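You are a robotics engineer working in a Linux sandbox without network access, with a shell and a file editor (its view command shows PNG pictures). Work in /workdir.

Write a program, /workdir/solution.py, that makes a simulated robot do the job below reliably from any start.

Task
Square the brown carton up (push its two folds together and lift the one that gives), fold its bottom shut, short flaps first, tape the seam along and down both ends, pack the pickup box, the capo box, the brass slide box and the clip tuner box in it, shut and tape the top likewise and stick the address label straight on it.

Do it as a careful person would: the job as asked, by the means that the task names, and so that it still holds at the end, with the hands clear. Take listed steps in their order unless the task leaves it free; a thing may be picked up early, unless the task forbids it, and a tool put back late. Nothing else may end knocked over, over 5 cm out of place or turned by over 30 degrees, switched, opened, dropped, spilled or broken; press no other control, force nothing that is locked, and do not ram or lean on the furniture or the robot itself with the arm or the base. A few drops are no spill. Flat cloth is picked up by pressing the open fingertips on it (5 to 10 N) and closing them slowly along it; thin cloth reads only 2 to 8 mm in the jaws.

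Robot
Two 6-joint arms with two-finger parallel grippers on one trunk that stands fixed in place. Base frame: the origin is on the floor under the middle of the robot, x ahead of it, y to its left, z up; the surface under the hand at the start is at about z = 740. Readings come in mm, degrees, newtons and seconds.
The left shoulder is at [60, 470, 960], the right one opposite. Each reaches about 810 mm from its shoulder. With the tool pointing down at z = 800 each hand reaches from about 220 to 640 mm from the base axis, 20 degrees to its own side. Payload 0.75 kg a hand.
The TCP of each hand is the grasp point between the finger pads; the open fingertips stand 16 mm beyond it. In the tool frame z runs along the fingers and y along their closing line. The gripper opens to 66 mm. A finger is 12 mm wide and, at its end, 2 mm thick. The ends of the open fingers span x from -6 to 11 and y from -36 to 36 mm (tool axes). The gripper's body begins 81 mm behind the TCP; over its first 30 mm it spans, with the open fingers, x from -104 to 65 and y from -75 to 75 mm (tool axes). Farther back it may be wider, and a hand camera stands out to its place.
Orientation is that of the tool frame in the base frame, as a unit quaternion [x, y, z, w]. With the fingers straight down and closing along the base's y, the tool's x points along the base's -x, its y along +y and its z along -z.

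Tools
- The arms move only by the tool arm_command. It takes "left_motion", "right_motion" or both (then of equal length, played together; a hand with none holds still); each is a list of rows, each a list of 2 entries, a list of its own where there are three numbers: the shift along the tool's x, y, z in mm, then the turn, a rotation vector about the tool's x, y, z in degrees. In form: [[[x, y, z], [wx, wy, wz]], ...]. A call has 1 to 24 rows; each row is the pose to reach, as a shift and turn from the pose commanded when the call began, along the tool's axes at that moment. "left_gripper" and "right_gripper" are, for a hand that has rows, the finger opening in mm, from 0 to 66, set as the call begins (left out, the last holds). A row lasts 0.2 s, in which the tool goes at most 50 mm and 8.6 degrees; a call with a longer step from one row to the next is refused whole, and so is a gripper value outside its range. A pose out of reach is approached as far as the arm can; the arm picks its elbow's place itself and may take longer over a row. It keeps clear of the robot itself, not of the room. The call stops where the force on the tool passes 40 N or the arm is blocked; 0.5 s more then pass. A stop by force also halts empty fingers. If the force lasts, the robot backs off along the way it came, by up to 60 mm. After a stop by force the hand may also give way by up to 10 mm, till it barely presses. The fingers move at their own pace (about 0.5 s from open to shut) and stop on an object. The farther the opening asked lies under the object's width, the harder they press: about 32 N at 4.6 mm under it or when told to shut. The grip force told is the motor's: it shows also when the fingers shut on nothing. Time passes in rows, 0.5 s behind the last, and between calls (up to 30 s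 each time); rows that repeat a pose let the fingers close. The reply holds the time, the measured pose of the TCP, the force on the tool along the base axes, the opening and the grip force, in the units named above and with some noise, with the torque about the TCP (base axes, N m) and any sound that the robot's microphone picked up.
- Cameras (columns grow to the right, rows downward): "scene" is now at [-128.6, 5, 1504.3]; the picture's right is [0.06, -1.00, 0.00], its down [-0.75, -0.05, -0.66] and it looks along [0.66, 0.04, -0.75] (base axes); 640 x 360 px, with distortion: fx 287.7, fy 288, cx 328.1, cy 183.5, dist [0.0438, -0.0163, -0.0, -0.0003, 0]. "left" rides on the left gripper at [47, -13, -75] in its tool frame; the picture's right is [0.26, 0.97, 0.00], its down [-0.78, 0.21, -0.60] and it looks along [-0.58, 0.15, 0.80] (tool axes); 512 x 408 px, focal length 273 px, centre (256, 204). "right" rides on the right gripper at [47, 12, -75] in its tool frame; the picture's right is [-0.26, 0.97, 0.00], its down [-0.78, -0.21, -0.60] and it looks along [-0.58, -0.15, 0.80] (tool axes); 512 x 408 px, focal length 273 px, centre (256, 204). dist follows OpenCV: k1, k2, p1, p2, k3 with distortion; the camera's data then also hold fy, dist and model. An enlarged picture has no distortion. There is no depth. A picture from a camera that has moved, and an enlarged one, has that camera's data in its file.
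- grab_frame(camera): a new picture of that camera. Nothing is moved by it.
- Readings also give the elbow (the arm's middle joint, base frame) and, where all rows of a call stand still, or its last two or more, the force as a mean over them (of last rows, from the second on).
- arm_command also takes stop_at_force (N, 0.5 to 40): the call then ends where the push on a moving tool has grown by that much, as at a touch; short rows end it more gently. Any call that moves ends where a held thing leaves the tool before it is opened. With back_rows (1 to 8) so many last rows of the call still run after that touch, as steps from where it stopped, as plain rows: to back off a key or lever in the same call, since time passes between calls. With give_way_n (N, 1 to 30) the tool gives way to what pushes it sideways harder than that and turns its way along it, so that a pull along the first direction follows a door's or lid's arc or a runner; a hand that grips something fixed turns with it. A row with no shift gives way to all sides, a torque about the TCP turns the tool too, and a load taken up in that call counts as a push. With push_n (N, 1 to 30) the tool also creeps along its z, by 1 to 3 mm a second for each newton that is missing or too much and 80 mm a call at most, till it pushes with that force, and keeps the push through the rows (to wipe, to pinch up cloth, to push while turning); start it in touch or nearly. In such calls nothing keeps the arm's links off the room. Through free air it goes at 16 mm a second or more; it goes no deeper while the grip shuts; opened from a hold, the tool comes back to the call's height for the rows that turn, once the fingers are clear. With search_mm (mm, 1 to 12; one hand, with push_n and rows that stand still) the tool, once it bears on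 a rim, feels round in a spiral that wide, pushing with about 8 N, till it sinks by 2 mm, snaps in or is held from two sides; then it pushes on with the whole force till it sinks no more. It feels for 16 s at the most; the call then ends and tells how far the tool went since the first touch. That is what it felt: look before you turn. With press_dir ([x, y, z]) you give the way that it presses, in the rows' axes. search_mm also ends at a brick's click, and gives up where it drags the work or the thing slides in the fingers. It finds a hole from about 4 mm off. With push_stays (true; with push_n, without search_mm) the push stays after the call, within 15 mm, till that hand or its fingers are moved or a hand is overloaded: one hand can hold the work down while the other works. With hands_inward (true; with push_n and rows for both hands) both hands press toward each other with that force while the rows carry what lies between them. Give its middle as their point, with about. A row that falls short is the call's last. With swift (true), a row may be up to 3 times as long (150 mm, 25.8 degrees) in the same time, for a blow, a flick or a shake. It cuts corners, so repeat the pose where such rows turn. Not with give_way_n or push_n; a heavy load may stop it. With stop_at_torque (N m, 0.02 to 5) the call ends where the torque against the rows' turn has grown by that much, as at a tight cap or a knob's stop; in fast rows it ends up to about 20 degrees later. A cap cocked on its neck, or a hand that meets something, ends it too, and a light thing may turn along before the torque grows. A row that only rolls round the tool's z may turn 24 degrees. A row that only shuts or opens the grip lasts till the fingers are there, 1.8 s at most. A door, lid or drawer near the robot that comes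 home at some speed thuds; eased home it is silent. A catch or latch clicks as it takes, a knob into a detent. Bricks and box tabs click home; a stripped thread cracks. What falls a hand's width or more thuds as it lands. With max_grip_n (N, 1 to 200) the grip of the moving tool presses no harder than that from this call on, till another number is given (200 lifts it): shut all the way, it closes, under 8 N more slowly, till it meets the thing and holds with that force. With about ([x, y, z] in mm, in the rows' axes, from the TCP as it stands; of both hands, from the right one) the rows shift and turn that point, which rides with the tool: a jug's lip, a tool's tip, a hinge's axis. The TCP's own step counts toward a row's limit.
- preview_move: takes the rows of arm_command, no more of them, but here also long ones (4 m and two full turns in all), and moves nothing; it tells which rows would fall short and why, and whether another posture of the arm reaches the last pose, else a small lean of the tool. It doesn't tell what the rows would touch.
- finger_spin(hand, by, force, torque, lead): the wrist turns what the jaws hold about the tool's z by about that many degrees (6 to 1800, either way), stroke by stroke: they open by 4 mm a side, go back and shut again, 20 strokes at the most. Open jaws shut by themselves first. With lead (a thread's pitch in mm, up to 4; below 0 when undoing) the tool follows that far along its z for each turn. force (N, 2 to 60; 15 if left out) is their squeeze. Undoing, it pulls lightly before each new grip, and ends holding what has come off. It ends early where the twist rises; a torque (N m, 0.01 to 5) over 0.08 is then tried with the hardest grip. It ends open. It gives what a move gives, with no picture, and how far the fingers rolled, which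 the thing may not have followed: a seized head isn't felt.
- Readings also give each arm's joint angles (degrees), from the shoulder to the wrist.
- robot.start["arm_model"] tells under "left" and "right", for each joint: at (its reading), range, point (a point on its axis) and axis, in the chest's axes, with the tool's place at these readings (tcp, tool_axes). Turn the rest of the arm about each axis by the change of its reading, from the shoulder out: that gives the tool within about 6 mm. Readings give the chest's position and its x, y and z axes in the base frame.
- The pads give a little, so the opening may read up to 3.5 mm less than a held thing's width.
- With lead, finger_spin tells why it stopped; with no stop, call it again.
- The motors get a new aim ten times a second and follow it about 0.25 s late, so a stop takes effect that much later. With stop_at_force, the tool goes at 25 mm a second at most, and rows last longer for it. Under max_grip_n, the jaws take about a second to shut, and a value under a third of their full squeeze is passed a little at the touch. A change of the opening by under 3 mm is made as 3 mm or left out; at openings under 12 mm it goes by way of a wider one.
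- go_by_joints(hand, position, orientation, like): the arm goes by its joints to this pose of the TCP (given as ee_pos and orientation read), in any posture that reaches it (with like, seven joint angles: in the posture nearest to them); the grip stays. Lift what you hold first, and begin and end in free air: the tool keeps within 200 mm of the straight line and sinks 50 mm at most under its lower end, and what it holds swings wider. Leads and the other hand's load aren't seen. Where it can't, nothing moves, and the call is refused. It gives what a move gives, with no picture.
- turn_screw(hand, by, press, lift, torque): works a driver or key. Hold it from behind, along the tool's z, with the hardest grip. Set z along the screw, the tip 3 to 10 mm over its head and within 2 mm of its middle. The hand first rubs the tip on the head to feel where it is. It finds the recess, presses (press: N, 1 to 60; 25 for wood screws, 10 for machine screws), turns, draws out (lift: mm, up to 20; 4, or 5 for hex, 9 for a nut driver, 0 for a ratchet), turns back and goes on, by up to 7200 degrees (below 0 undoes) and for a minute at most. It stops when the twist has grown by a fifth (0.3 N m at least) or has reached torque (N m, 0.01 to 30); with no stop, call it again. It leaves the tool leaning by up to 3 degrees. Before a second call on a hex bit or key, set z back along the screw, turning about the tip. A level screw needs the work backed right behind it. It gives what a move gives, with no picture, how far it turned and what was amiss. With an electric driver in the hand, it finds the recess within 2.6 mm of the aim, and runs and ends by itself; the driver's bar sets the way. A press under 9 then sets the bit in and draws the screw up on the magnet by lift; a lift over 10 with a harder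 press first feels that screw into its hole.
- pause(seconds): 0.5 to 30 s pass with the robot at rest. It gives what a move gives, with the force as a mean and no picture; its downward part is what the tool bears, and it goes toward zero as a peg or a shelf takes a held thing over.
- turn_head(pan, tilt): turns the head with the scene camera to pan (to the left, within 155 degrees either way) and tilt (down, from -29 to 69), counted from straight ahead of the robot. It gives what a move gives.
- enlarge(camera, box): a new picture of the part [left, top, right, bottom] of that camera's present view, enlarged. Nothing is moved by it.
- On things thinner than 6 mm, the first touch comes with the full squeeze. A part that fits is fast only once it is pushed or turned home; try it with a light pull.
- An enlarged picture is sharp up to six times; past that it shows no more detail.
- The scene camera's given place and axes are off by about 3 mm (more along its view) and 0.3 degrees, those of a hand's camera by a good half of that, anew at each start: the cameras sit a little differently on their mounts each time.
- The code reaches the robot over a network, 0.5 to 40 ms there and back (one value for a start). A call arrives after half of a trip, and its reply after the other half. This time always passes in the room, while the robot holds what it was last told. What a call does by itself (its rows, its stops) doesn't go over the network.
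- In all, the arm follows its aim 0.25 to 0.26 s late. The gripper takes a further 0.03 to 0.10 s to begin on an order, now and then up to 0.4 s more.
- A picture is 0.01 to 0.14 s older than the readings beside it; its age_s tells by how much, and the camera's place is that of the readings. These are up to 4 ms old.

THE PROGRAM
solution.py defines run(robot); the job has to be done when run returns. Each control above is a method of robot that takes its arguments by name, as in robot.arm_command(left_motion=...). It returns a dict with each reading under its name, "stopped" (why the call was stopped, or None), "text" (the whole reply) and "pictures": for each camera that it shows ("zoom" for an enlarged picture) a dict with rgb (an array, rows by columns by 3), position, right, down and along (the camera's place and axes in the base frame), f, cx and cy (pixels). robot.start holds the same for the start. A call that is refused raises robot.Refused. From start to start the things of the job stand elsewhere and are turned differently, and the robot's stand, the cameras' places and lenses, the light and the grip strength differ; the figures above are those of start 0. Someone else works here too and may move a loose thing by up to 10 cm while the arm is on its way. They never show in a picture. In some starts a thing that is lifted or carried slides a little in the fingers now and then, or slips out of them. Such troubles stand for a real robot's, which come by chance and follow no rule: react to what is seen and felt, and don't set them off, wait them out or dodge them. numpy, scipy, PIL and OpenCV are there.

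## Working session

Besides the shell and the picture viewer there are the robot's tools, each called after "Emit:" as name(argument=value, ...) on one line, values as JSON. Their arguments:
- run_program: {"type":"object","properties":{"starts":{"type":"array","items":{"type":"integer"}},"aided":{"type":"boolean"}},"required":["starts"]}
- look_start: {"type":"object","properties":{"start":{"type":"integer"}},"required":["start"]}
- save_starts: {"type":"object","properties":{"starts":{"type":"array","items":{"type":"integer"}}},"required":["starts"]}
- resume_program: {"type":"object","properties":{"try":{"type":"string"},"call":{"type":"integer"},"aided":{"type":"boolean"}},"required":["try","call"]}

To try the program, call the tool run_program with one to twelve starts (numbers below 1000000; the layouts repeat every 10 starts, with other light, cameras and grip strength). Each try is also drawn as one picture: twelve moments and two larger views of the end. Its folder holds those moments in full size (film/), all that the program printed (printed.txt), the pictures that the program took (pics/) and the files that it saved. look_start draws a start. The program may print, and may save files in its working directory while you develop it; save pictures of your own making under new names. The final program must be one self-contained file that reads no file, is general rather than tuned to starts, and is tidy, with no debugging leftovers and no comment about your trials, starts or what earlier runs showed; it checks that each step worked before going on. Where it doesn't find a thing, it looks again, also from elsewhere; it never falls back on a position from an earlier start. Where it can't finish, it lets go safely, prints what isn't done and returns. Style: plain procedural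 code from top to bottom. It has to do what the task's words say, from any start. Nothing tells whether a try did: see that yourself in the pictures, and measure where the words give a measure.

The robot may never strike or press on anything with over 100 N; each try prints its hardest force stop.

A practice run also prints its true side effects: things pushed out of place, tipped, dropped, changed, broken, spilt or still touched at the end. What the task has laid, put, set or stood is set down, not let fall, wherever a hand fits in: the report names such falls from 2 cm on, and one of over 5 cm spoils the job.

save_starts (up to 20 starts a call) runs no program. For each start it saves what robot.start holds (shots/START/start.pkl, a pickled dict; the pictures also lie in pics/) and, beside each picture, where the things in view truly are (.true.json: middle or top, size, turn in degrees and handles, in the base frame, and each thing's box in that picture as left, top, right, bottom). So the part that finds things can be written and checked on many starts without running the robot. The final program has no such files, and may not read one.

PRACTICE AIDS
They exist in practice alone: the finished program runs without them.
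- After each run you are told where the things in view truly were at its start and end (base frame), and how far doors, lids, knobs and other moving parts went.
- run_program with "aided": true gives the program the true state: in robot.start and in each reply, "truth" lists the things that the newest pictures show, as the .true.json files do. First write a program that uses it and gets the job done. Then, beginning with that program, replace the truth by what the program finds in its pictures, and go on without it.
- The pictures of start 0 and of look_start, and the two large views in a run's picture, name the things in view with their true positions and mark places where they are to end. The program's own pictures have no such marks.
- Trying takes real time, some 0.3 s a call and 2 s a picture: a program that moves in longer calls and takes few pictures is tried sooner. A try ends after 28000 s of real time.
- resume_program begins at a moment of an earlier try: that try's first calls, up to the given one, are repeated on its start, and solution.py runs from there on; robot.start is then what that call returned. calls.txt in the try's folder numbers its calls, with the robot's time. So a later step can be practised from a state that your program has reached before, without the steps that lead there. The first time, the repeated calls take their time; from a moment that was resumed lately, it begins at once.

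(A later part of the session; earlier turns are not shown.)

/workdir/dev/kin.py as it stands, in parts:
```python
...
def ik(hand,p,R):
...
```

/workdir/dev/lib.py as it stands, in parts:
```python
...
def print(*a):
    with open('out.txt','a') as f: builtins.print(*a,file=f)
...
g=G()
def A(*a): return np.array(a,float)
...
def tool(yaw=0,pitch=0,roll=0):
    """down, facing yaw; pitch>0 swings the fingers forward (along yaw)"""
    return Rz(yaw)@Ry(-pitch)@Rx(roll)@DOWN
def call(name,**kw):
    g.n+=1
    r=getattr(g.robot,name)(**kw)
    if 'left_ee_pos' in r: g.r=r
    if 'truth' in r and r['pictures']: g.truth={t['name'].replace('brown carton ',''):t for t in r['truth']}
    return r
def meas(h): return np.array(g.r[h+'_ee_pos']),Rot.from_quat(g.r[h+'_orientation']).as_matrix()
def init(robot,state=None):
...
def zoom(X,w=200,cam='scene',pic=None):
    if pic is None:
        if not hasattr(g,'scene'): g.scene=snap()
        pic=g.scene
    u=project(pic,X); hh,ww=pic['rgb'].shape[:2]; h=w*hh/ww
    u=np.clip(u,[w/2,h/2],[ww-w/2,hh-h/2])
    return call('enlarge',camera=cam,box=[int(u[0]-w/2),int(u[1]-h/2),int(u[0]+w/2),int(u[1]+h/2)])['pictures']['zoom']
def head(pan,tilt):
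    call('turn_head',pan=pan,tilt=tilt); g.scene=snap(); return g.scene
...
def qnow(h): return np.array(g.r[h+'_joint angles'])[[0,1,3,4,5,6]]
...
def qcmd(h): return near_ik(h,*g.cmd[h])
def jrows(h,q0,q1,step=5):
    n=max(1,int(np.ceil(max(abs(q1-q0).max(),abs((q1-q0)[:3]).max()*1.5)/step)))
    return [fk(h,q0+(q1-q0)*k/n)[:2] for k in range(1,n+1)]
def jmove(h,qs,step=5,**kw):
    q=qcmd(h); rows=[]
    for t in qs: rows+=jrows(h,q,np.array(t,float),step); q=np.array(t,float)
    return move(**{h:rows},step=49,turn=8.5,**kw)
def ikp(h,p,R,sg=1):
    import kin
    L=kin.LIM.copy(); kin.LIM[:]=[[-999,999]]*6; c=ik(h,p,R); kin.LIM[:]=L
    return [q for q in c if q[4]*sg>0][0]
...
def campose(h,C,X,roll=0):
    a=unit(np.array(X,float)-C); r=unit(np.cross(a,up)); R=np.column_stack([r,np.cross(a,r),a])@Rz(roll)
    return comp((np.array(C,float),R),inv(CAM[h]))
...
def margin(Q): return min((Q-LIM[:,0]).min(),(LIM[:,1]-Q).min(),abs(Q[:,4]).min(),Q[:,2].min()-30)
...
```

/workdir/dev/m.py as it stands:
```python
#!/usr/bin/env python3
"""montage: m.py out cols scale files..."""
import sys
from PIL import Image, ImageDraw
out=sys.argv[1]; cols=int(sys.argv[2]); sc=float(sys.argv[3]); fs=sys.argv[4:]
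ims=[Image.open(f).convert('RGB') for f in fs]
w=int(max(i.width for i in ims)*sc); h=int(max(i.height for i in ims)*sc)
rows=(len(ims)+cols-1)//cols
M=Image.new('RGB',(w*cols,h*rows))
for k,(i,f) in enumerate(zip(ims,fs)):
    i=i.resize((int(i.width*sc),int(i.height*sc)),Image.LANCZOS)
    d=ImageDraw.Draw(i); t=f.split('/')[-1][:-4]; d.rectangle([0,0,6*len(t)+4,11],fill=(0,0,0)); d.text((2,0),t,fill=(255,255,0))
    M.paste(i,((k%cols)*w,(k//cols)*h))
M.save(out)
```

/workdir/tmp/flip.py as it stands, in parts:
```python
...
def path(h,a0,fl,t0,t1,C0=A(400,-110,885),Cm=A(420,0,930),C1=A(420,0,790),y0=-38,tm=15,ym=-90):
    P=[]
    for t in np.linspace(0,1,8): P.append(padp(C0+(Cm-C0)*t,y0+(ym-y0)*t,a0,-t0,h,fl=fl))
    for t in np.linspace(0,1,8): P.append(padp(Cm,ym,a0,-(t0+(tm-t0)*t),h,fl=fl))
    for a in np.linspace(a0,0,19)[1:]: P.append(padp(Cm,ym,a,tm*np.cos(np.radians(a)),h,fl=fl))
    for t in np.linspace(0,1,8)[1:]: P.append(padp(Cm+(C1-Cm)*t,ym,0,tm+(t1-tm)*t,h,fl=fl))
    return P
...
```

View /workdir/tmp/a.png

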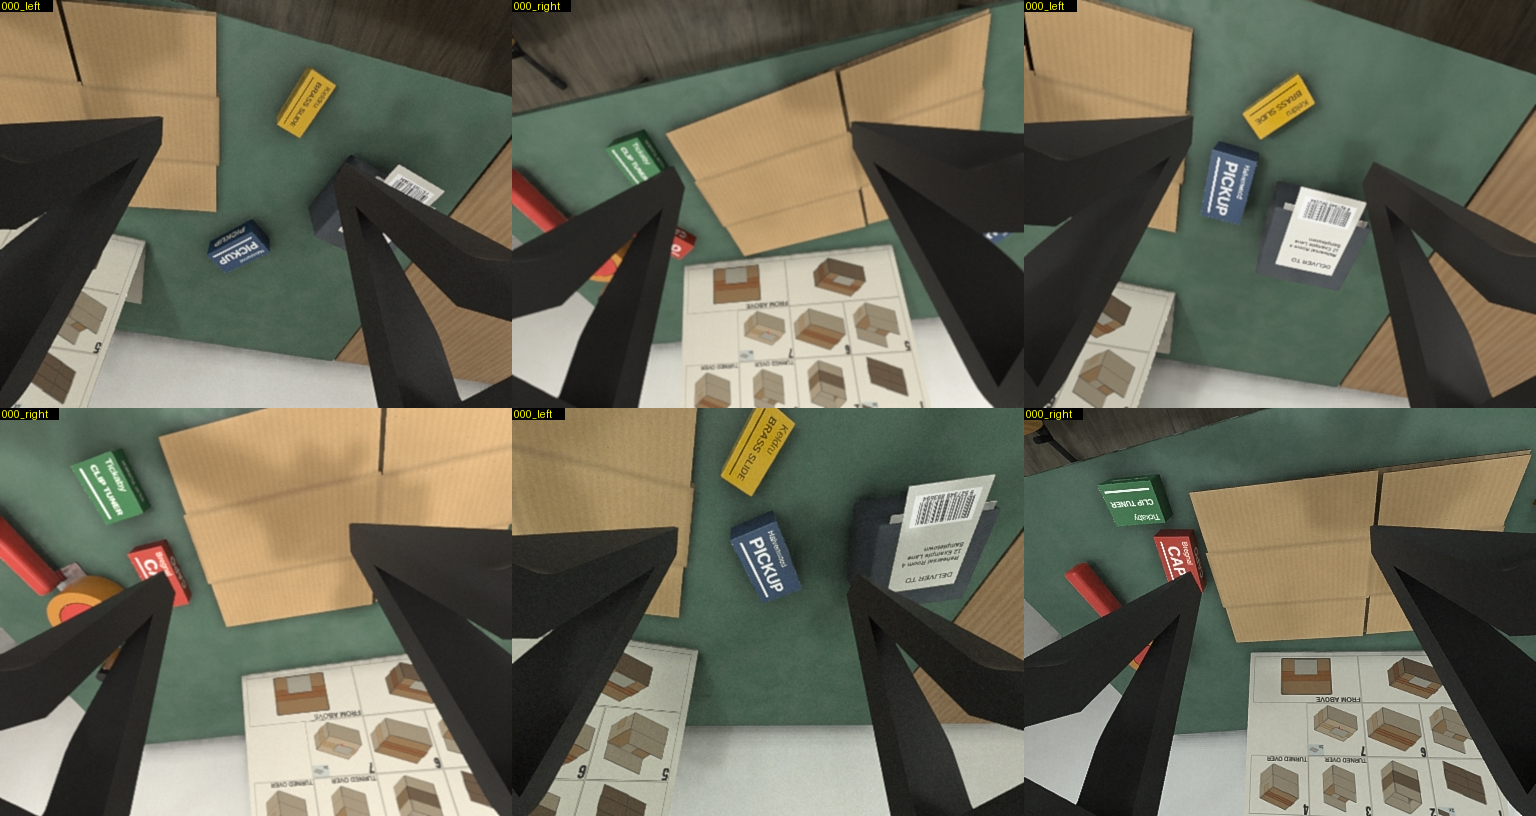

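```bash
cd /workdir; python3 -c "
import json
for s in (0,3):
  for t in json.load(open(f'shots/{s}/pics/000_scene.true.json'))['things']: 
    if 'flap' not in t['name']: print(t)
" | cut -c1-230
cat > solution.py <<'EOF'
import sys; sys.path.insert(0,'/workdir/dev')
from lib import *
def run(robot):
    init(robot)
    rng=np.random.default_rng(int(abs(robot.start['left_ee_pos'][0])*10))
    for h in H: jmove(h,[ikp(h,A(300,450 if h=='left' else -450,1100),tool(0))])
    sc=head(0,45); data=dict(scene=sc,truth=g.truth,shots=[],start={k:v for k,v in robot.start.items() if k!='pictures'})
    L=[v for k,v in g.truth.items() if 'leaflet' in k or 'sheet' in k or 'instr' in k][0]; X=A(*L['centre'])
    data['zoom']=[zoom(X,170),zoom(X+A(0,100,0),106),zoom(X+A(0,-100,0),106)]
    data['table']=[zoom(A(x,y,750),200) for x in (380,560) for y in (330,0,-330)]
    for h in H:
        s=1 if h=='left' else -1; n=0
        while n<26:
            C=A(rng.uniform(300,520),rng.uniform(-150,350)*s+X[1]*.5,rng.uniform(900,1150))
            P=campose(h,C,X+rng.normal(0,70,3),rng.uniform(-180,180))
            c=[q for q in ik(h,*P) if margin(q[None])>8 and (q[4]>0 or rng.random()<.3)]
            if not c or P[0][2]<850 or P[0][0]>X[0]-170: continue
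            q=c[rng.integers(len(c))]
            rows=jrows(h,qcmd(h),q); 
            if min(p[2] for p,R in rows)<850 or max(p[0] for p,R in rows)>X[0]-150 or min(p[0] for p,R in rows)<230 or min(p[1]*s for p,R in rows)<-230: continue
            r=jmove(h,[q],step=7)
            if r['stopped']: continue
            n+=1; r=call('grab_frame',camera=h)
            data['shots'].append(dict(h=h,pic=r['pictures'][h],q=qnow(h),qc=q,p=meas(h),F=r[h+'_force']))
            if n%9==0:
                for d in (1,-1):
                    jmove(h,[q+d*6*rng.choice([-1,1],6),q]); r=call('grab_frame',camera=h)
                    data['shots'].append(dict(h=h,pic=r['pictures'][h],q=qnow(h),qc=q,p=meas(h),F=r[h+'_force']))
        jmove(h,[ikp(h,A(300,450*s,1100),tool(0))])
    pickle.dump(data,open('calib.pkl','wb'))
EOF
```

```text
{'name': 'brown carton', 'centre': [452.0, 88.0, 742.0], 'size': [240.0, 101.0, 4.0], 'yaw': -81.0, 'tilt': 0, 'foot_top_z': [740.0, 743.0]}
{'name': 'pickup box', 'centre': [623.0, 274.0, 758.0], 'size': [95.0, 54.0, 36.0], 'yaw': -42.0, 'tilt': 0, 'foot_top_z': [740.0, 776.0], 'box': [256, 149, 284, 175]}
{'name': 'brown carton inside', 'top': [408.0, 81.0, 828.0], 'size': [228.0, 158.0], 'yaw': -81.0}
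{'name': 'capo box', 'centre': [549.0, -303.0, 753.0], 'size': [95.0, 50.0, 26.0], 'yaw': 36.0, 'tilt': 0, 'foot_top_z': [740.0, 766.0], 'box': [415, 171, 447, 200]}
{'name': 'brass slide box', 'centre': [365.0, 306.0, 757.0], 'size': [72.0, 34.0, 34.0], 'yaw': -17.0, 'tilt': 0, 'foot_top_z': [740.0, 774.0], 'box': [231, 206, 255, 232]}
{'name': 'clip tuner box', 'centre': [388.0, -270.0, 755.0], 'size': [68.0, 52.0, 30.0], 'yaw': 7.0, 'tilt': 0, 'foot_top_z': [740.0, 770.0], 'box': [417, 211, 441, 236]}
{'name': 'address label', 'centre': [459.0, 448.0, 815.0], 'size': [76.0, 114.0, 0.0], 'yaw': -105.0, 'tilt': 0, 'foot_top_z': [814.0, 816.0], 'box': [181, 167, 223, 198]}
{'name': 'brown carton left wall', 'centre': [447.0, 123.0, 749.0], 'moves': 'turns', 'axis': [-0.99, -0.15, 0.0], 'pivot': [459.0, 39.0, 750.0], 'now': 2.0, 'shut_open': [90.0, 0.0], 'box': [278, 190, 331, 218]}
{'name': 'brown carton back wall', 'centre': [477.0, -80.0, 752.0], 'moves': 'turns', 'axis': [-0.99, -0.15, 0.0], 'pivot': [495.0, -199.0, 750.0], 'now': 178.0, 'shut_open': [90.0, 0.0], 'box': [329, 185, 405, 214]}
{'name': 'label feeder', 'centre': [484.0, 441.0, 777.0], 'size': [120.0, 118.0, 75.0], 'yaw': -105.0, 'tilt': 0, 'foot_top_z': [740.0, 815.0], 'box': [183, 161, 238, 206]}
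{'name': 'brown carton', 'centre': [440.0, 135.0, 742.0], 'size': [240.0, 101.0, 4.0], 'yaw': -90.0, 'tilt': 0, 'foot_top_z': [740.0, 743.0]}
{'name': 'pickup box', 'centre': [465.0, 320.0, 758.0], 'size': [95.0, 54.0, 36.0], 'yaw': -2.0, 'tilt': 0, 'foot_top_z': [740.0, 776.0], 'box': [256, 108, 279, 136]}
{'name': 'brown carton inside', 'top': [395.0, 135.0, 828.0], 'size': [228.0, 158.0], 'yaw': -90.0}
{'name': 'capo box', 'centre': [465.0, -218.0, 753.0], 'size': [95.0, 50.0, 26.0], 'yaw': 2.0, 'tilt': 0, 'foot_top_z': [740.0, 766.0], 'box': [405, 126, 423, 153]}
{'name': 'brass slide box', 'centre': [353.0, 358.0, 757.0], 'size': [72.0, 34.0, 34.0], 'yaw': -42.0, 'tilt': 0, 'foot_top_z': [740.0, 774.0], 'box': [237, 134, 262, 155]}
{'name': 'clip tuner box', 'centre': [340.0, -225.0, 755.0], 'size': [68.0, 52.0, 30.0], 'yaw': 4.0, 'tilt': 0, 'foot_top_z': [740.0, 770.0], 'box': [407, 157, 427, 179]}
{'name': 'address label', 'centre': [475.0, 440.0, 815.0], 'size': [76.0, 114.0, 0.0], 'yaw': -90.0, 'tilt': 0, 'foot_top_z': [814.0, 816.0], 'box': [217, 92, 247, 117]}
{'name': 'brown carton back wall', 'centre': [440.0, -35.0, 752.0], 'moves': 'turns', 'axis': [-1.0, 0.0, 0.0], 'pivot': [440.0, -155.0, 750.0], 'now': 178.0, 'shut_open': [90.0, 0.0], 'box': [327, 124, 396, 155]}
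{'name': 'label feeder', 'centre': [501.0, 440.0, 777.0], 'size': [120.0, 118.0, 75.0], 'yaw': -90.0, 'tilt': 0, 'foot_top_z': [740.0, 815.0], 'box': [214, 86, 260, 125]}
{'name': 'brown carton left wall', 'centre': [440.0, 170.0, 749.0], 'moves': 'turns', 'axis': [-1.0, 0.0, 0.0], 'pivot': [440.0, 85.0, 750.0], 'now': 2.0, 'shut_open': [90.0, 0.0], 'box': [281, 121, 331, 145]}
```

```bash
cd /workdir; python3 - <<'EOF'
import json,glob
for f in glob.glob('shots/*/pics/*.true.json'):
  for t in json.load(open(f))['things']: 
    if t.get('size',[0])[0]>400: print(f,t)
EOF
sed -i "s/L=\[v for k,v in g.truth.items() if .*\]\[0\]; X=A(\*L\['centre'\])/L=[v for k,v in g.truth.items() if v.get('size',[0])[0]>400]; X=A(*L[0]['centre']) if L else A(730,-40,873); print(L)/" solution.py; grep -n "L=" solution.py
```

```text
shots/1/pics/000_scene.true.json {'name': 'carton leaflet', 'centre': [708.0, 25.0, 873.0], 'size': [420.0, 193.0, 265.0], 'yaw': -88.0, 'tilt': 0, 'foot_top_z': [740.0, 1005.0], 'box': [245, -2, 377, 100]}
shots/1/pics/000_right.true.json {'name': 'carton leaflet', 'centre': [708.0, 25.0, 873.0], 'size': [420.0, 193.0, 265.0], 'yaw': -88.0, 'tilt': 0, 'foot_top_z': [740.0, 1005.0], 'box': [203, 250, 502, 408]}
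shots/1/pics/000_left.true.json {'name': 'carton leaflet', 'centre': [708.0, 25.0, 873.0], 'size': [420.0, 193.0, 265.0], 'yaw': -88.0, 'tilt': 0, 'foot_top_z': [740.0, 1005.0], 'box': [0, 220, 154, 408]}
8:    L=[v for k,v in g.truth.items() if v.get('size',[0])[0]>400]; X=A(*L[0]['centre']) if L else A(730,-40,873); print(L)
```

Emit:
run_program(starts=[10,11,13], aided=true)

```text
start 10: the program crashed; ended at 13 s after 15 calls; force stops 0; side effects: none; picture: runs/059_start10/film.png
truly, at the start (base frame, mm): pickup box middle [623.0, 274.0, 758.0], turned -42.0 degrees; brown carton inside top [408.0, 81.0, 828.0], turned -81.0 degrees; capo box middle [549.0, -303.0, 753.0], turned 35.0 degrees; brass slide box middle [366.0, 305.0, 757.0], turned -17.0 degrees; clip tuner box middle [388.0, -270.0, 755.0], turned 7.0 degrees; address label middle [460.0, 448.0, 815.0], turned -105.0 degrees; brown carton left bottom flap middle [358.0, 109.0, 749.0], turned to 0.0 degrees (shut 90.0, open 0.0); brown carton back bottom flap middle [385.0, -94.0, 752.0], turned to 0.0 degrees (shut 90.0, open 0.0); brown carton left wall middle [447.0, 122.0, 749.0], turned to 2.0 degrees (shut 90.0, open 0.0); brown carton front bottom flap middle [359.0, 74.0, 742.0], turned to 0.0 degrees (shut 90.0, open 0.0); brown carton left top flap middle [536.0, 136.0, 749.0], turned to 0.0 degrees (shut 90.0, open 0.0); brown carton back wall middle [477.0, -80.0, 752.0], turned to 178.0 degrees (shut 90.0, open 0.0); brown carton front top flap middle [545.0, 102.0, 742.0], turned to 0.0 degrees (shut 90.0, open 0.0); label feeder middle [485.0, 441.0, 777.0], turned -105.0 degrees; brown carton back top flap middle [570.0, -66.0, 752.0], turned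 to 0.0 degrees (shut 90.0, open 0.0)
truly, at the end (base frame, mm): brown carton middle [452.0, 88.0, 742.0], turned -81.0 degrees; pickup box middle [623.0, 274.0, 758.0], turned -42.0 degrees; brown carton inside top [408.0, 81.0, 828.0], turned -81.0 degrees; capo box middle [549.0, -303.0, 753.0], turned 35.0 degrees; brass slide box middle [366.0, 305.0, 757.0], turned -17.0 degrees; clip tuner box middle [388.0, -270.0, 755.0], turned 7.0 degrees; address label middle [460.0, 448.0, 815.0], turned -105.0 degrees; brown carton left wall middle [447.0, 122.0, 749.0], turned to 2.0 degrees (shut 90.0, open 0.0); brown carton left bottom flap middle [358.0, 109.0, 749.0], turned to 0.0 degrees (shut 90.0, open 0.0); brown carton left top flap middle [536.0, 136.0, 749.0], turned to 0.0 degrees (shut 90.0, open 0.0); brown carton front bottom flap middle [359.0, 74.0, 742.0], turned to 0.0 degrees (shut 90.0, open 0.0); brown carton front top flap middle [545.0, 102.0, 742.0], turned to 0.0 degrees (shut 90.0, open 0.0); label feeder middle [485.0, 441.0, 777.0], turned -105.0 degrees; red tape gun middle [515.0, -443.0, 769.0], turned 5.0 degrees; brown carton back wall middle [477.0, -80.0, 752.0], turned to 178.0 degrees (shut 90.0, open 0.0); brown carton back bottom flap middle [385.0, -94.0, 752.0], turned to 0.0 degrees (shut 90.0, open 0.0)
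truly, parts that move: brown carton left bottom flap turns from 90 (shut) to 0 (open) degrees: 0 at the start, 0 to 0 on the way, 0 at the end; brown carton back bottom flap turns from 90 (shut) to 0 (open) degrees: 0 at the start, 0 to 0 on the way, 0 at the end; brown carton left wall turns from 90 (shut) to 0 (open) degrees: 2 at the start, 2 to 2 on the way, 2 at the end; brown carton front bottom flap turns from 90 (shut) to 0 (open) degrees: 0 at the start, 0 to 0 on the way, 0 at the end; brown carton left top flap turns from 90 (shut) to 0 (open) degrees: 0 at the start, 0 to 0 on the way, 0 at the end; brown carton back wall turns from 90 (shut) to 0 (open) degrees: 178 at the start, 178 to 178 on the way, 178 at the end; brown carton front top flap turns from 90 (shut) to 0 (open) degrees: 0 at the start, 0 to 0 on the way, 0 at the end; brown carton back top flap turns from 90 (shut) to 0 (open) degrees: 0 at the start, 0 to 0 on the way, 0 at the end
Traceback (most recent call last):
  File "solution.py", line 24, in run
    data['shots'].append(dict(h=h,pic=r['pictures'][h],q=qnow(h),qc=q,p=meas(h),F=r[h+'_force']))
                                                                                  ~^^^^^^^^^^^^
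KeyError: 'left_force'

start 11: the program crashed; ended at 15 s after 16 calls; force stops 0; side effects: none; picture: runs/059_start11/film.png
truly, at the start (base frame, mm): brown carton middle [394.0, 128.0, 742.0], turned -119.0 degrees; pickup box middle [364.0, 333.0, 758.0], turned -177.0 degrees; brown carton inside top [355.0, 149.0, 828.0], turned -119.0 degrees; capo box middle [449.0, -220.0, 753.0], turned 6.0 degrees; brass slide box middle [233.0, 295.0, 757.0], turned -11.0 degrees; clip tuner box middle [233.0, -230.0, 755.0], turned -13.0 degrees; address label middle [399.0, 472.0, 815.0], turned -66.0 degrees; brown carton back wall middle [313.0, -21.0, 752.0], turned to 178.0 degrees (shut 90.0, open 0.0); brown carton back bottom flap middle [231.0, 23.0, 752.0], turned to 0.0 degrees (shut 90.0, open 0.0); brown carton back top flap middle [395.0, -66.0, 752.0], turned to 0.0 degrees (shut 90.0, open 0.0); brown carton front bottom flap middle [312.0, 173.0, 742.0], turned to 0.0 degrees (shut 90.0, open 0.0); label feeder middle [423.0, 483.0, 777.0], turned -66.0 degrees; brown carton left wall middle [411.0, 159.0, 749.0], turned to 2.0 degrees (shut 90.0, open 0.0); brown carton left bottom flap middle [332.0, 202.0, 749.0], turned to 0.0 degrees (shut 90.0, open 0.0); brown carton front top flap middle [477.0, 83.0, 742.0], turned to 0.0 degrees (shut 90.0, open 0.0); brown carton left top flap middle [490.0, 116.0, 749.0], turned to 0.0 degrees (shut 90.0, open 0.0)
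truly, at the end (base frame, mm): pickup box middle [364.0, 333.0, 758.0], turned -177.0 degrees; capo box middle [449.0, -220.0, 753.0], turned 6.0 degrees; brass slide box middle [233.0, 295.0, 757.0], turned -11.0 degrees; clip tuner box middle [233.0, -230.0, 755.0], turned -13.0 degrees; address label middle [399.0, 472.0, 815.0], turned -66.0 degrees; brown carton left top flap middle [490.0, 116.0, 749.0], turned to 0.0 degrees (shut 90.0, open 0.0); brown carton front top flap middle [477.0, 83.0, 742.0], turned to 0.0 degrees (shut 90.0, open 0.0); brown carton left wall middle [411.0, 159.0, 749.0], turned to 2.0 degrees (shut 90.0, open 0.0); carton leaflet middle [708.0, 25.0, 873.0], turned -88.0 degrees; brown carton left bottom flap middle [332.0, 202.0, 749.0], turned to 0.0 degrees (shut 90.0, open 0.0); brown carton back top flap middle [395.0, -66.0, 752.0], turned to 0.0 degrees (shut 90.0, open 0.0); brown carton front bottom flap middle [312.0, 173.0, 742.0], turned to 0.0 degrees (shut 90.0, open 0.0); brown carton back wall middle [313.0, -21.0, 752.0], turned to 178.0 degrees (shut 90.0, open 0.0); brown carton right top flap middle [375.0, -95.0, 745.0], turned to -0.0 degrees (shut 90.0, open 0.0); brown carton back bottom flap middle [231.0, 23.0, 752.0], turned to 0.0 degrees (shut 90.0, open 0.0); red tape gun middle [393.0, -388.0, 769.0], turned -6.0 degrees
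truly, parts that move: brown carton back wall turns from 90 (shut) to 0 (open) degrees: 178 at the start, 178 to 178 on the way, 178 at the end; brown carton back bottom flap turns from 90 (shut) to 0 (open) degrees: 0 at the start, 0 to 0 on the way, 0 at the end; brown carton back top flap turns from 90 (shut) to 0 (open) degrees: 0 at the start, 0 to 0 on the way, 0 at the end; brown carton front bottom flap turns from 90 (shut) to 0 (open) degrees: 0 at the start, 0 to 0 on the way, 0 at the end; brown carton left wall turns from 90 (shut) to 0 (open) degrees: 2 at the start, 2 to 2 on the way, 2 at the end; brown carton left bottom flap turns from 90 (shut) to 0 (open) degrees: 0 at the start, 0 to 0 on the way, 0 at the end; brown carton front top flap turns from 90 (shut) to 0 (open) degrees: 0 at the start, 0 to 0 on the way, 0 at the end; brown carton left top flap turns from 90 (shut) to 0 (open) degrees: 0 at the start, 0 to 0 on the way, 0 at the end
Traceback (most recent call last):
  File "solution.py", line 24, in run
    data['shots'].append(dict(h=h,pic=r['pictures'][h],q=qnow(h),qc=q,p=meas(h),F=r[h+'_force']))
                                                                                  ~^^^^^^^^^^^^
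KeyError: 'left_force'

start 13: the program crashed; ended at 12 s after 15 calls; force stops 0; side effects: none; picture: runs/059_start13/film.png
truly, at the start (base frame, mm): brown carton middle [440.0, 135.0, 742.0], turned -90.0 degrees; pickup box middle [465.0, 320.0, 758.0], turned -2.0 degrees; brown carton inside top [395.0, 135.0, 828.0], turned -90.0 degrees; capo box middle [465.0, -218.0, 753.0], turned 2.0 degrees; brass slide box middle [353.0, 358.0, 757.0], turned -42.0 degrees; clip tuner box middle [340.0, -225.0, 755.0], turned 4.0 degrees; address label middle [475.0, 440.0, 815.0], turned -90.0 degrees; brown carton back bottom flap middle [346.0, -35.0, 752.0], turned to 0.0 degrees (shut 90.0, open 0.0); brown carton back wall middle [440.0, -35.0, 752.0], turned to 178.0 degrees (shut 90.0, open 0.0); brown carton front bottom flap middle [346.0, 135.0, 742.0], turned to 0.0 degrees (shut 90.0, open 0.0); brown carton left bottom flap middle [350.0, 170.0, 749.0], turned to 0.0 degrees (shut 90.0, open 0.0); brown carton left wall middle [440.0, 170.0, 749.0], turned to 2.0 degrees (shut 90.0, open 0.0); brown carton back top flap middle [534.0, -35.0, 752.0], turned to 0.0 degrees (shut 90.0, open 0.0); label feeder middle [501.0, 440.0, 777.0], turned -90.0 degrees; brown carton front top flap middle [534.0, 135.0, 742.0], turned to 0.0 degrees (shut 90.0, open 0.0); brown carton left top flap middle [530.0, 170.0, 749.0], turned to 0.0 degrees (shut 90.0, open 0.0)
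truly, at the end (base frame, mm): pickup box middle [465.0, 320.0, 758.0], turned -2.0 degrees; brown carton inside top [395.0, 135.0, 828.0], turned -90.0 degrees; capo box middle [465.0, -218.0, 753.0], turned 2.0 degrees; brass slide box middle [353.0, 358.0, 757.0], turned -42.0 degrees; clip tuner box middle [340.0, -225.0, 755.0], turned 4.0 degrees; address label middle [475.0, 440.0, 815.0], turned -90.0 degrees; brown carton left wall middle [440.0, 170.0, 749.0], turned to 2.0 degrees (shut 90.0, open 0.0); brown carton left top flap middle [530.0, 170.0, 749.0], turned to 0.0 degrees (shut 90.0, open 0.0); brown carton left bottom flap middle [350.0, 170.0, 749.0], turned to 0.0 degrees (shut 90.0, open 0.0); brown carton front top flap middle [534.0, 135.0, 742.0], turned to 0.0 degrees (shut 90.0, open 0.0); brown carton front bottom flap middle [346.0, 135.0, 742.0], turned to 0.0 degrees (shut 90.0, open 0.0); label feeder middle [501.0, 440.0, 777.0], turned -90.0 degrees; brown carton back wall middle [440.0, -35.0, 752.0], turned to 178.0 degrees (shut 90.0, open 0.0); brown carton back top flap middle [534.0, -35.0, 752.0], turned to 0.0 degrees (shut 90.0, open 0.0); brown carton back bottom flap middle [346.0, -35.0, 752.0], turned to 0.0 degrees (shut 90.0, open 0.0); brown carton right wall middle [440.0, -70.0, 745.0], turned to 2.0 degrees (shut 90.0, open 0.0)
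truly, parts that move: brown carton back bottom flap turns from 90 (shut) to 0 (open) degrees: 0 at the start, 0 to 0 on the way, 0 at the end; brown carton back wall turns from 90 (shut) to 0 (open) degrees: 178 at the start, 178 to 178 on the way, 178 at the end; brown carton front bottom flap turns from 90 (shut) to 0 (open) degrees: 0 at the start, 0 to 0 on the way, 0 at the end; brown carton left bottom flap turns from 90 (shut) to 0 (open) degrees: 0 at the start, 0 to 0 on the way, 0 at the end; brown carton left wall turns from 90 (shut) to 0 (open) degrees: 2 at the start, 2 to 2 on the way, 2 at the end; brown carton back top flap turns from 90 (shut) to 0 (open) degrees: 0 at the start, 0 to 0 on the way, 0 at the end; brown carton front top flap turns from 90 (shut) to 0 (open) degrees: 0 at the start, 0 to 0 on the way, 0 at the end; brown carton left top flap turns from 90 (shut) to 0 (open) degrees: 0 at the start, 0 to 0 on the way, 0 at the end
Traceback (most recent call last):
  File "solution.py", line 24, in run
    data['shots'].append(dict(h=h,pic=r['pictures'][h],q=qnow(h),qc=q,p=meas(h),F=r[h+'_force']))
                                                                                  ~^^^^^^^^^^^^
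KeyError: 'left_force'
```

```bash
cd /workdir; sed -i "s/F=r\[h+'_force'\]/F=g.r[h+'_force']/" solution.py; dev/m.py tmp/a.png 3 0.8 runs/059_start10/pics/*zoom.png; ls runs/059_start10/pics | head -30; cat runs/059_start10/pics/*zoom.json | head -2
```

```text
000_left.json
000_left.png
000_right.json
000_right.png
000_scene.json
000_scene.png
005_scene.json
005_scene.png
006_zoom.json
006_zoom.png
007_zoom.json
007_zoom.png
008_zoom.json
008_zoom.png
009_zoom.json
009_zoom.png
010_zoom.json
010_zoom.png
011_zoom.json
011_zoom.png
012_zoom.json
012_zoom.png
013_zoom.json
013_zoom.png
014_zoom.json
014_zoom.png
016_left.json
016_left.png
{"position": [-125.6, 0.1, 1509.1], "right": [0.0012, -1.0, 0.0], "down": [-0.7071, -0.0009, -0.7071], "along": [0.7071, 0.0009, -0.7071], "f": 988.9, "cx": 282.7, "cy": 325.7, "age_s": 0.03}{"position": [-125.6, 0.1, 1509.1], "right": [0.0012, -1.0, 0.0], "down": [-0.7071, -0.0009, -0.7071], "along": [0.7071, 0.0009, -0.7071], "f": 1582.1, "cx": 410.7, "cy": 414.1, "age_s": 0.047}{"position": [-125.6, 0.1, 1509.1], "right": [0.0012, -1.0, 0.0], "down": [-0.7071, -0.0009, -0.7071], "along": [0.7071, 0.0009, -0.7071], "f": 1584.6, "cx": 109.7, "cy": 414.5, "age_s": 0.054}{"position": [-125.6, 0.1, 1509.1], "right": [0.0012, -1.0, 0.0], "down": [-0.7071, -0.0009, -0.7071], "along": [0.7071, 0.0009, -0.7071], "f": 835.5, "cx": 624.0, "cy": 14.4, "age_s": 0.037}{"position": [-125.6, 0.1, 1509.1], "right": [0.0012, -1.0, 0.0], "down": [-0.7071, -0.0008, -0.7071], "along": [0.7071, 0.0008, -0.7071], "f": 835.5, "cx": 320.1, "cy": 14.4, "age_s": 0.053}{"position": [-125.6, 0.1, 1509.1], "right": [0.0012, -1.0, 0.0], "down": [-0.7071, -0.0008, -0.7071], "along": [0.7071, 0.0008, -0.7071], "f": 843.4, "cx": 13.0, "cy": 11.1, "age_s": 0.036}{"position":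 [-125.6, 0.1, 1509.1], "right": [0.0012, -1.0, 0.0], "down": [-0.7071, -0.0008, -0.7071], "along": [0.7071, 0.0008, -0.7071], "f": 832.5, "cx": 585.6, "cy": 138.0, "age_s": 0.043}{"position": [-125.6, 0.1, 1509.1], "right": [0.0012, -1.0, 0.0], "down": [-0.7071, -0.0008, -0.7071], "along": [0.7071, 0.0008, -0.7071], "f": 831.9, "cx": 320.1, "cy": 137.9, "age_s": 0.05}{"position": [-125.6, 0.1, 1509.1], "right": [0.0012, -1.0, 0.0], "down": [-0.7071, -0.0008, -0.7071], "along": [0.7071, 0.0008, -0.7071], "f": 832.5, "cx": 54.5, "cy": 138.0, "age_s": 0.033}
```

View /workdir/tmp/a.png

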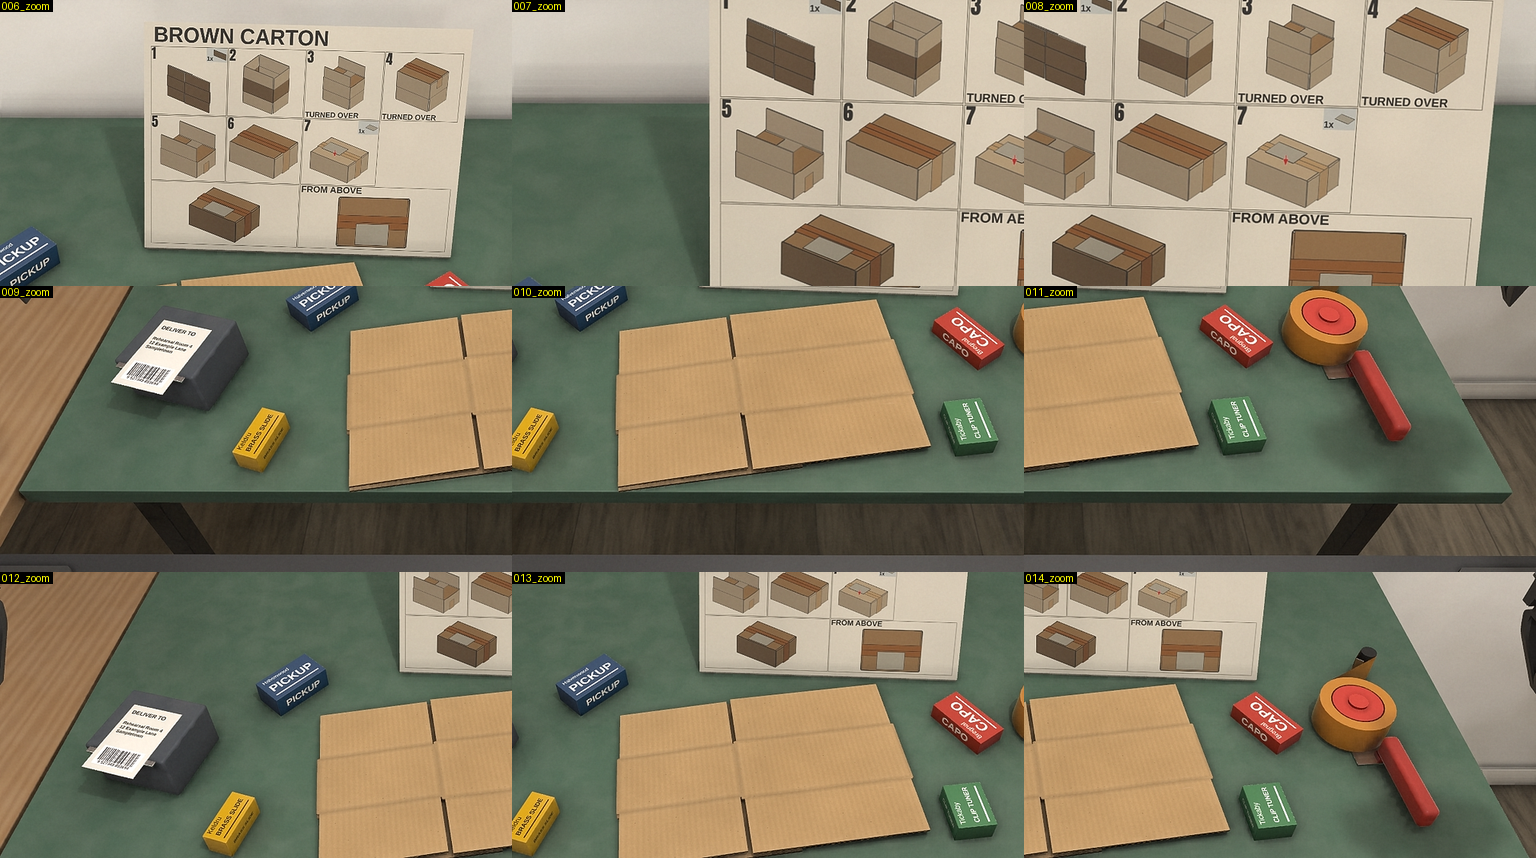

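Emit:
run_program(starts=[10,11,13], aided=true)

```text
start 10: the program ran to its end; ended at 333 s after 162 calls; force stops 0; side effects: none; picture: runs/060_start10/film.png
truly, at the start (base frame, mm): pickup box middle [623.0, 274.0, 758.0], turned -42.0 degrees; brown carton inside top [408.0, 81.0, 828.0], turned -81.0 degrees; capo box middle [549.0, -303.0, 753.0], turned 35.0 degrees; brass slide box middle [366.0, 305.0, 757.0], turned -17.0 degrees; clip tuner box middle [388.0, -270.0, 755.0], turned 7.0 degrees; address label middle [460.0, 448.0, 815.0], turned -105.0 degrees; brown carton left bottom flap middle [358.0, 109.0, 749.0], turned to 0.0 degrees (shut 90.0, open 0.0); brown carton back bottom flap middle [385.0, -94.0, 752.0], turned to 0.0 degrees (shut 90.0, open 0.0); brown carton left wall middle [447.0, 122.0, 749.0], turned to 2.0 degrees (shut 90.0, open 0.0); brown carton front bottom flap middle [359.0, 74.0, 742.0], turned to 0.0 degrees (shut 90.0, open 0.0); brown carton left top flap middle [536.0, 136.0, 749.0], turned to 0.0 degrees (shut 90.0, open 0.0); brown carton back wall middle [477.0, -80.0, 752.0], turned to 178.0 degrees (shut 90.0, open 0.0); brown carton front top flap middle [545.0, 102.0, 742.0], turned to 0.0 degrees (shut 90.0, open 0.0); label feeder middle [485.0, 441.0, 777.0], turned -105.0 degrees; brown carton back top flap middle [570.0, -66.0, 752.0], turned to 0.0 degrees (shut 90.0, open 0.0)
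truly, at the end (base frame, mm): brown carton middle [452.0, 88.0, 742.0], turned -81.0 degrees; pickup box middle [623.0, 274.0, 758.0], turned -42.0 degrees; brown carton inside top [408.0, 81.0, 828.0], turned -81.0 degrees; capo box middle [549.0, -303.0, 753.0], turned 35.0 degrees; brass slide box middle [366.0, 305.0, 757.0], turned -17.0 degrees; clip tuner box middle [388.0, -270.0, 755.0], turned 7.0 degrees; address label middle [460.0, 448.0, 815.0], turned -105.0 degrees; label feeder middle [485.0, 441.0, 777.0], turned -105.0 degrees; red tape gun middle [515.0, -443.0, 769.0], turned 5.0 degrees
truly, parts that move: brown carton left bottom flap turns from 90 (shut) to 0 (open) degrees: 0 at the start, 0 to 0 on the way, 0 at the end; brown carton back bottom flap turns from 90 (shut) to 0 (open) degrees: 0 at the start, 0 to 0 on the way, 0 at the end; brown carton left wall turns from 90 (shut) to 0 (open) degrees: 2 at the start, 2 to 2 on the way, 2 at the end; brown carton front bottom flap turns from 90 (shut) to 0 (open) degrees: 0 at the start, 0 to 0 on the way, 0 at the end; brown carton left top flap turns from 90 (shut) to 0 (open) degrees: 0 at the start, 0 to 0 on the way, 0 at the end; brown carton back wall turns from 90 (shut) to 0 (open) degrees: 178 at the start, 178 to 178 on the way, 178 at the end; brown carton front top flap turns from 90 (shut) to 0 (open) degrees: 0 at the start, 0 to 0 on the way, 0 at the end; brown carton back top flap turns from 90 (shut) to 0 (open) degrees: 0 at the start, 0 to 0 on the way, 0 at the end

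start 11: the program ran to its end; ended at 269 s after 153 calls; force stops 0; side effects: none; picture: runs/060_start11/film.png
truly, at the start (base frame, mm): brown carton middle [394.0, 128.0, 742.0], turned -119.0 degrees; pickup box middle [364.0, 333.0, 758.0], turned -177.0 degrees; brown carton inside top [355.0, 149.0, 828.0], turned -119.0 degrees; capo box middle [449.0, -220.0, 753.0], turned 6.0 degrees; brass slide box middle [233.0, 295.0, 757.0], turned -11.0 degrees; clip tuner box middle [233.0, -230.0, 755.0], turned -13.0 degrees; address label middle [399.0, 472.0, 815.0], turned -66.0 degrees; brown carton back wall middle [313.0, -21.0, 752.0], turned to 178.0 degrees (shut 90.0, open 0.0); brown carton back bottom flap middle [231.0, 23.0, 752.0], turned to 0.0 degrees (shut 90.0, open 0.0); brown carton back top flap middle [395.0, -66.0, 752.0], turned to 0.0 degrees (shut 90.0, open 0.0); brown carton front bottom flap middle [312.0, 173.0, 742.0], turned to 0.0 degrees (shut 90.0, open 0.0); label feeder middle [423.0, 483.0, 777.0], turned -66.0 degrees; brown carton left wall middle [411.0, 159.0, 749.0], turned to 2.0 degrees (shut 90.0, open 0.0); brown carton left bottom flap middle [332.0, 202.0, 749.0], turned to 0.0 degrees (shut 90.0, open 0.0); brown carton front top flap middle [477.0, 83.0, 742.0], turned to 0.0 degrees (shut 90.0, open 0.0); brown carton left top flap middle [490.0, 116.0, 749.0], turned to 0.0 degrees (shut 90.0, open 0.0)
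truly, at the end (base frame, mm): pickup box middle [364.0, 333.0, 758.0], turned -177.0 degrees; brown carton inside top [355.0, 149.0, 829.0], turned -119.0 degrees; capo box middle [449.0, -220.0, 753.0], turned 6.0 degrees; brass slide box middle [233.0, 295.0, 757.0], turned -11.0 degrees; clip tuner box middle [233.0, -230.0, 755.0], turned -13.0 degrees; address label middle [399.0, 472.0, 815.0], turned -66.0 degrees; label feeder middle [423.0, 483.0, 777.0], turned -66.0 degrees; red tape gun middle [393.0, -388.0, 769.0], turned -6.0 degrees; brown carton left bottom flap middle [332.0, 202.0, 749.0], turned to 0.0 degrees (shut 90.0, open 0.0)
truly, parts that move: brown carton back wall turns from 90 (shut) to 0 (open) degrees: 178 at the start, 178 to 178 on the way, 178 at the end; brown carton back bottom flap turns from 90 (shut) to 0 (open) degrees: 0 at the start, 0 to 0 on the way, 0 at the end; brown carton back top flap turns from 90 (shut) to 0 (open) degrees: 0 at the start, 0 to 0 on the way, 0 at the end; brown carton front bottom flap turns from 90 (shut) to 0 (open) degrees: 0 at the start, 0 to 0 on the way, 0 at the end; brown carton left wall turns from 90 (shut) to 0 (open) degrees: 2 at the start, 2 to 2 on the way, 2 at the end; brown carton left bottom flap turns from 90 (shut) to 0 (open) degrees: 0 at the start, 0 to 0 on the way, 0 at the end; brown carton front top flap turns from 90 (shut) to 0 (open) degrees: 0 at the start, 0 to 0 on the way, -0 at the end; brown carton left top flap turns from 90 (shut) to 0 (open) degrees: 0 at the start, 0 to 0.4 on the way, 0.4 at the end

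start 13: the program ran to its end; ended at 292 s after 155 calls; force stops 0; side effects: none; picture: runs/060_start13/film.png
truly, at the start (base frame, mm): brown carton middle [440.0, 135.0, 742.0], turned -90.0 degrees; pickup box middle [465.0, 320.0, 758.0], turned -2.0 degrees; brown carton inside top [395.0, 135.0, 828.0], turned -90.0 degrees; capo box middle [465.0, -218.0, 753.0], turned 2.0 degrees; brass slide box middle [353.0, 358.0, 757.0], turned -42.0 degrees; clip tuner box middle [340.0, -225.0, 755.0], turned 4.0 degrees; address label middle [475.0, 440.0, 815.0], turned -90.0 degrees; brown carton back bottom flap middle [346.0, -35.0, 752.0], turned to 0.0 degrees (shut 90.0, open 0.0); brown carton back wall middle [440.0, -35.0, 752.0], turned to 178.0 degrees (shut 90.0, open 0.0); brown carton front bottom flap middle [346.0, 135.0, 742.0], turned to 0.0 degrees (shut 90.0, open 0.0); brown carton left bottom flap middle [350.0, 170.0, 749.0], turned to 0.0 degrees (shut 90.0, open 0.0); brown carton left wall middle [440.0, 170.0, 749.0], turned to 2.0 degrees (shut 90.0, open 0.0); brown carton back top flap middle [534.0, -35.0, 752.0], turned to 0.0 degrees (shut 90.0, open 0.0); label feeder middle [501.0, 440.0, 777.0], turned -90.0 degrees; brown carton front top flap middle [534.0, 135.0, 742.0], turned to 0.0 degrees (shut 90.0, open 0.0); brown carton left top flap middle [530.0, 170.0, 749.0], turned to 0.0 degrees (shut 90.0, open 0.0)
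truly, at the end (base frame, mm): pickup box middle [465.0, 320.0, 758.0], turned -2.0 degrees; brown carton inside top [395.0, 135.0, 828.0], turned -90.0 degrees; capo box middle [465.0, -218.0, 753.0], turned 2.0 degrees; brass slide box middle [353.0, 358.0, 757.0], turned -42.0 degrees; clip tuner box middle [340.0, -225.0, 755.0], turned 4.0 degrees; address label middle [475.0, 440.0, 815.0], turned -90.0 degrees; label feeder middle [501.0, 440.0, 777.0], turned -90.0 degrees; red tape gun middle [464.0, -356.0, 769.0], turned 10.0 degrees
truly, parts that move: brown carton back bottom flap turns from 90 (shut) to 0 (open) degrees: 0 at the start, 0 to 0 on the way, 0 at the end; brown carton back wall turns from 90 (shut) to 0 (open) degrees: 178 at the start, 178 to 178 on the way, 178 at the end; brown carton front bottom flap turns from 90 (shut) to 0 (open) degrees: 0 at the start, 0 to 0 on the way, 0 at the end; brown carton left bottom flap turns from 90 (shut) to 0 (open) degrees: 0 at the start, 0 to 0 on the way, 0 at the end; brown carton left wall turns from 90 (shut) to 0 (open) degrees: 2 at the start, 2 to 2 on the way, 2 at the end; brown carton back top flap turns from 90 (shut) to 0 (open) degrees: 0 at the start, 0 to 0 on the way, 0 at the end; brown carton front top flap turns from 90 (shut) to 0 (open) degrees: 0 at the start, 0 to 0 on the way, 0 at the end; brown carton left top flap turns from 90 (shut) to 0 (open) degrees: 0 at the start, 0 to 0 on the way, 0 at the end
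```

```bash
cd /workdir; cat > dev/cal1.py <<'EOF'
import sys; sys.path.insert(0,'/workdir/dev')
from lib import *
from builtins import print
sift=cv2.SIFT_create(3000,contrastThreshold=0.02); bf=cv2.BFMatcher()
gray=lambda p:cv2.cvtColor(p['rgb'],cv2.COLOR_RGB2GRAY)
def norm(im):
    im=im.astype(np.float32); m=cv2.GaussianBlur(im,(0,0),8); return np.clip(128+200*(im-m)/(m+10),0,255).astype(np.uint8)
for run in sys.argv[1:]:
    d=pickle.load(open(f'runs/{run}/calib.pkl','rb')); Z=d['zoom'][0]
    for k in('position','right','down','along'): Z[k]=np.array(Z[k])
    a=gray(Z); rgb=Z['rgb'].astype(int)
    ka,da=sift.detectAndCompute(a,None)
    pts=cv2.goodFeaturesToTrack(a,400,0.03,6)[:,0]
    out=[]
    for s in d['shots']:
        b=gray(s['pic']); kb,db=sift.detectAndCompute(b,None)
        m=[x for x,y in bf.knnMatch(db,da,k=2) if x.distance<.8*y.distance]
        if len(m)<12: s['m']=None; out.append(0); continue
        A_=np.float32([ka[x.trainIdx].pt for x in m]); B_=np.float32([kb[x.queryIdx].pt for x in m])
        Hm,inl=cv2.findHomography(A_,B_,cv2.RANSAC,2)
        if Hm is None or inl.sum()<12: s['m']=None; out.append(0); continue
        for it in range(2):
            w=cv2.warpPerspective(b,Hm,a.shape[::-1],flags=cv2.WARP_INVERSE_MAP|cv2.INTER_CUBIC)
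            ok=cv2.warpPerspective(cv2.erode((cv2.medianBlur(b,9)>70).astype(np.uint8),np.ones((15,15)),borderValue=0),Hm,a.shape[::-1],flags=cv2.WARP_INVERSE_MAP|cv2.INTER_NEAREST)
            p2,st,err=cv2.calcOpticalFlowPyrLK(norm(cv2.GaussianBlur(a,(0,0),.9)),norm(w),pts,None,winSize=(21,21),maxLevel=1)
            k=(st[:,0]>0)&(ok[pts[:,1].astype(int),pts[:,0].astype(int)]>0)&(err[:,0]<15)
            if k.sum()<12: break
            B_=cv2.perspectiveTransform(p2[k][None],Hm)[0]; A_=pts[k]
            Hm,inl=cv2.findHomography(A_,B_,cv2.RANSAC,.6)
        inl=inl[:,0]>0; s['m']=(A_[inl],B_[inl]); out.append(int(inl.sum()))
    print(run,out)
    for s in d['shots']: s['pic']={k:(np.array(v) if isinstance(v,list) else v) for k,v in s['pic'].items() if k!='rgb'}
    pickle.dump(dict(Z=Z,shots=d['shots'],truth=d['truth']),open(f'tmp/cal_{run}.pkl','wb'))
EOF
time python3 dev/cal1.py 060_start10 060_start11 060_start13; cat runs/060_start1*/out.txt | cut -c1-200; dev/m.py tmp/a.png 3 0.8 runs/060_start1?/pics/006_zoom.png $(ls runs/060_start10/pics/*left.png | sed -n 2,4p)
```

```text
060_start10 [162, 153, 127, 74, 175, 178, 218, 202, 190, 201, 200, 139, 183, 209, 187, 202, 177, 169, 135, 147, 160, 167, 200, 172, 214, 189, 174, 142, 197, 190, 203, 110, 172, 136, 121, 175, 112, 146, 139, 129, 124, 88, 83, 128, 119, 97, 119, 111, 100, 187, 175, 178, 148, 175, 130, 137, 125, 124, 112, 144]
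060_start11 [77, 85, 104, 104, 94, 50, 75, 79, 53, 52, 46, 46, 51, 64, 93, 67, 86, 66, 58, 87, 92, 93, 67, 64, 72, 85, 46, 0, 51, 68, 0, 100, 189, 184, 189, 187, 172, 188, 175, 157, 181, 178, 85, 65, 137, 181, 142, 143, 168, 174, 175, 180, 180, 93, 116, 175, 137, 178, 165, 194]
060_start13 [102, 105, 117, 0, 90, 122, 127, 64, 167, 162, 159, 62, 87, 127, 90, 89, 114, 125, 161, 119, 110, 116, 137, 152, 148, 121, 95, 80, 144, 134, 210, 178, 186, 138, 194, 124, 157, 169, 168, 181, 177, 181, 192, 194, 127, 176, 212, 204, 160, 211, 210, 226, 148, 173, 205, 116, 186, 179, 194, 193]
[]
  STOP short
  NOTE right hand out of reach, approached as far as the arm can : row 8 (row 8: the arm can't take that pose from this posture; short by 14.0 mm and 4.0 degrees)
[]
  STOP short
  NOTE right hand out of reach, approached as far as the arm can : row 21 (row 21: the arm can't take that pose from this posture; short by 18.0 mm and 4.0 degrees)
  STOP short
  NOTE right hand out of reach, approached as far as the arm can : row 13 (row 13: the arm can't take that pose from this posture; short by 3.0 mm and 1.0 degrees)
[]
real	0m13.788s
user	0m16.390s
sys	0m1.125s
```

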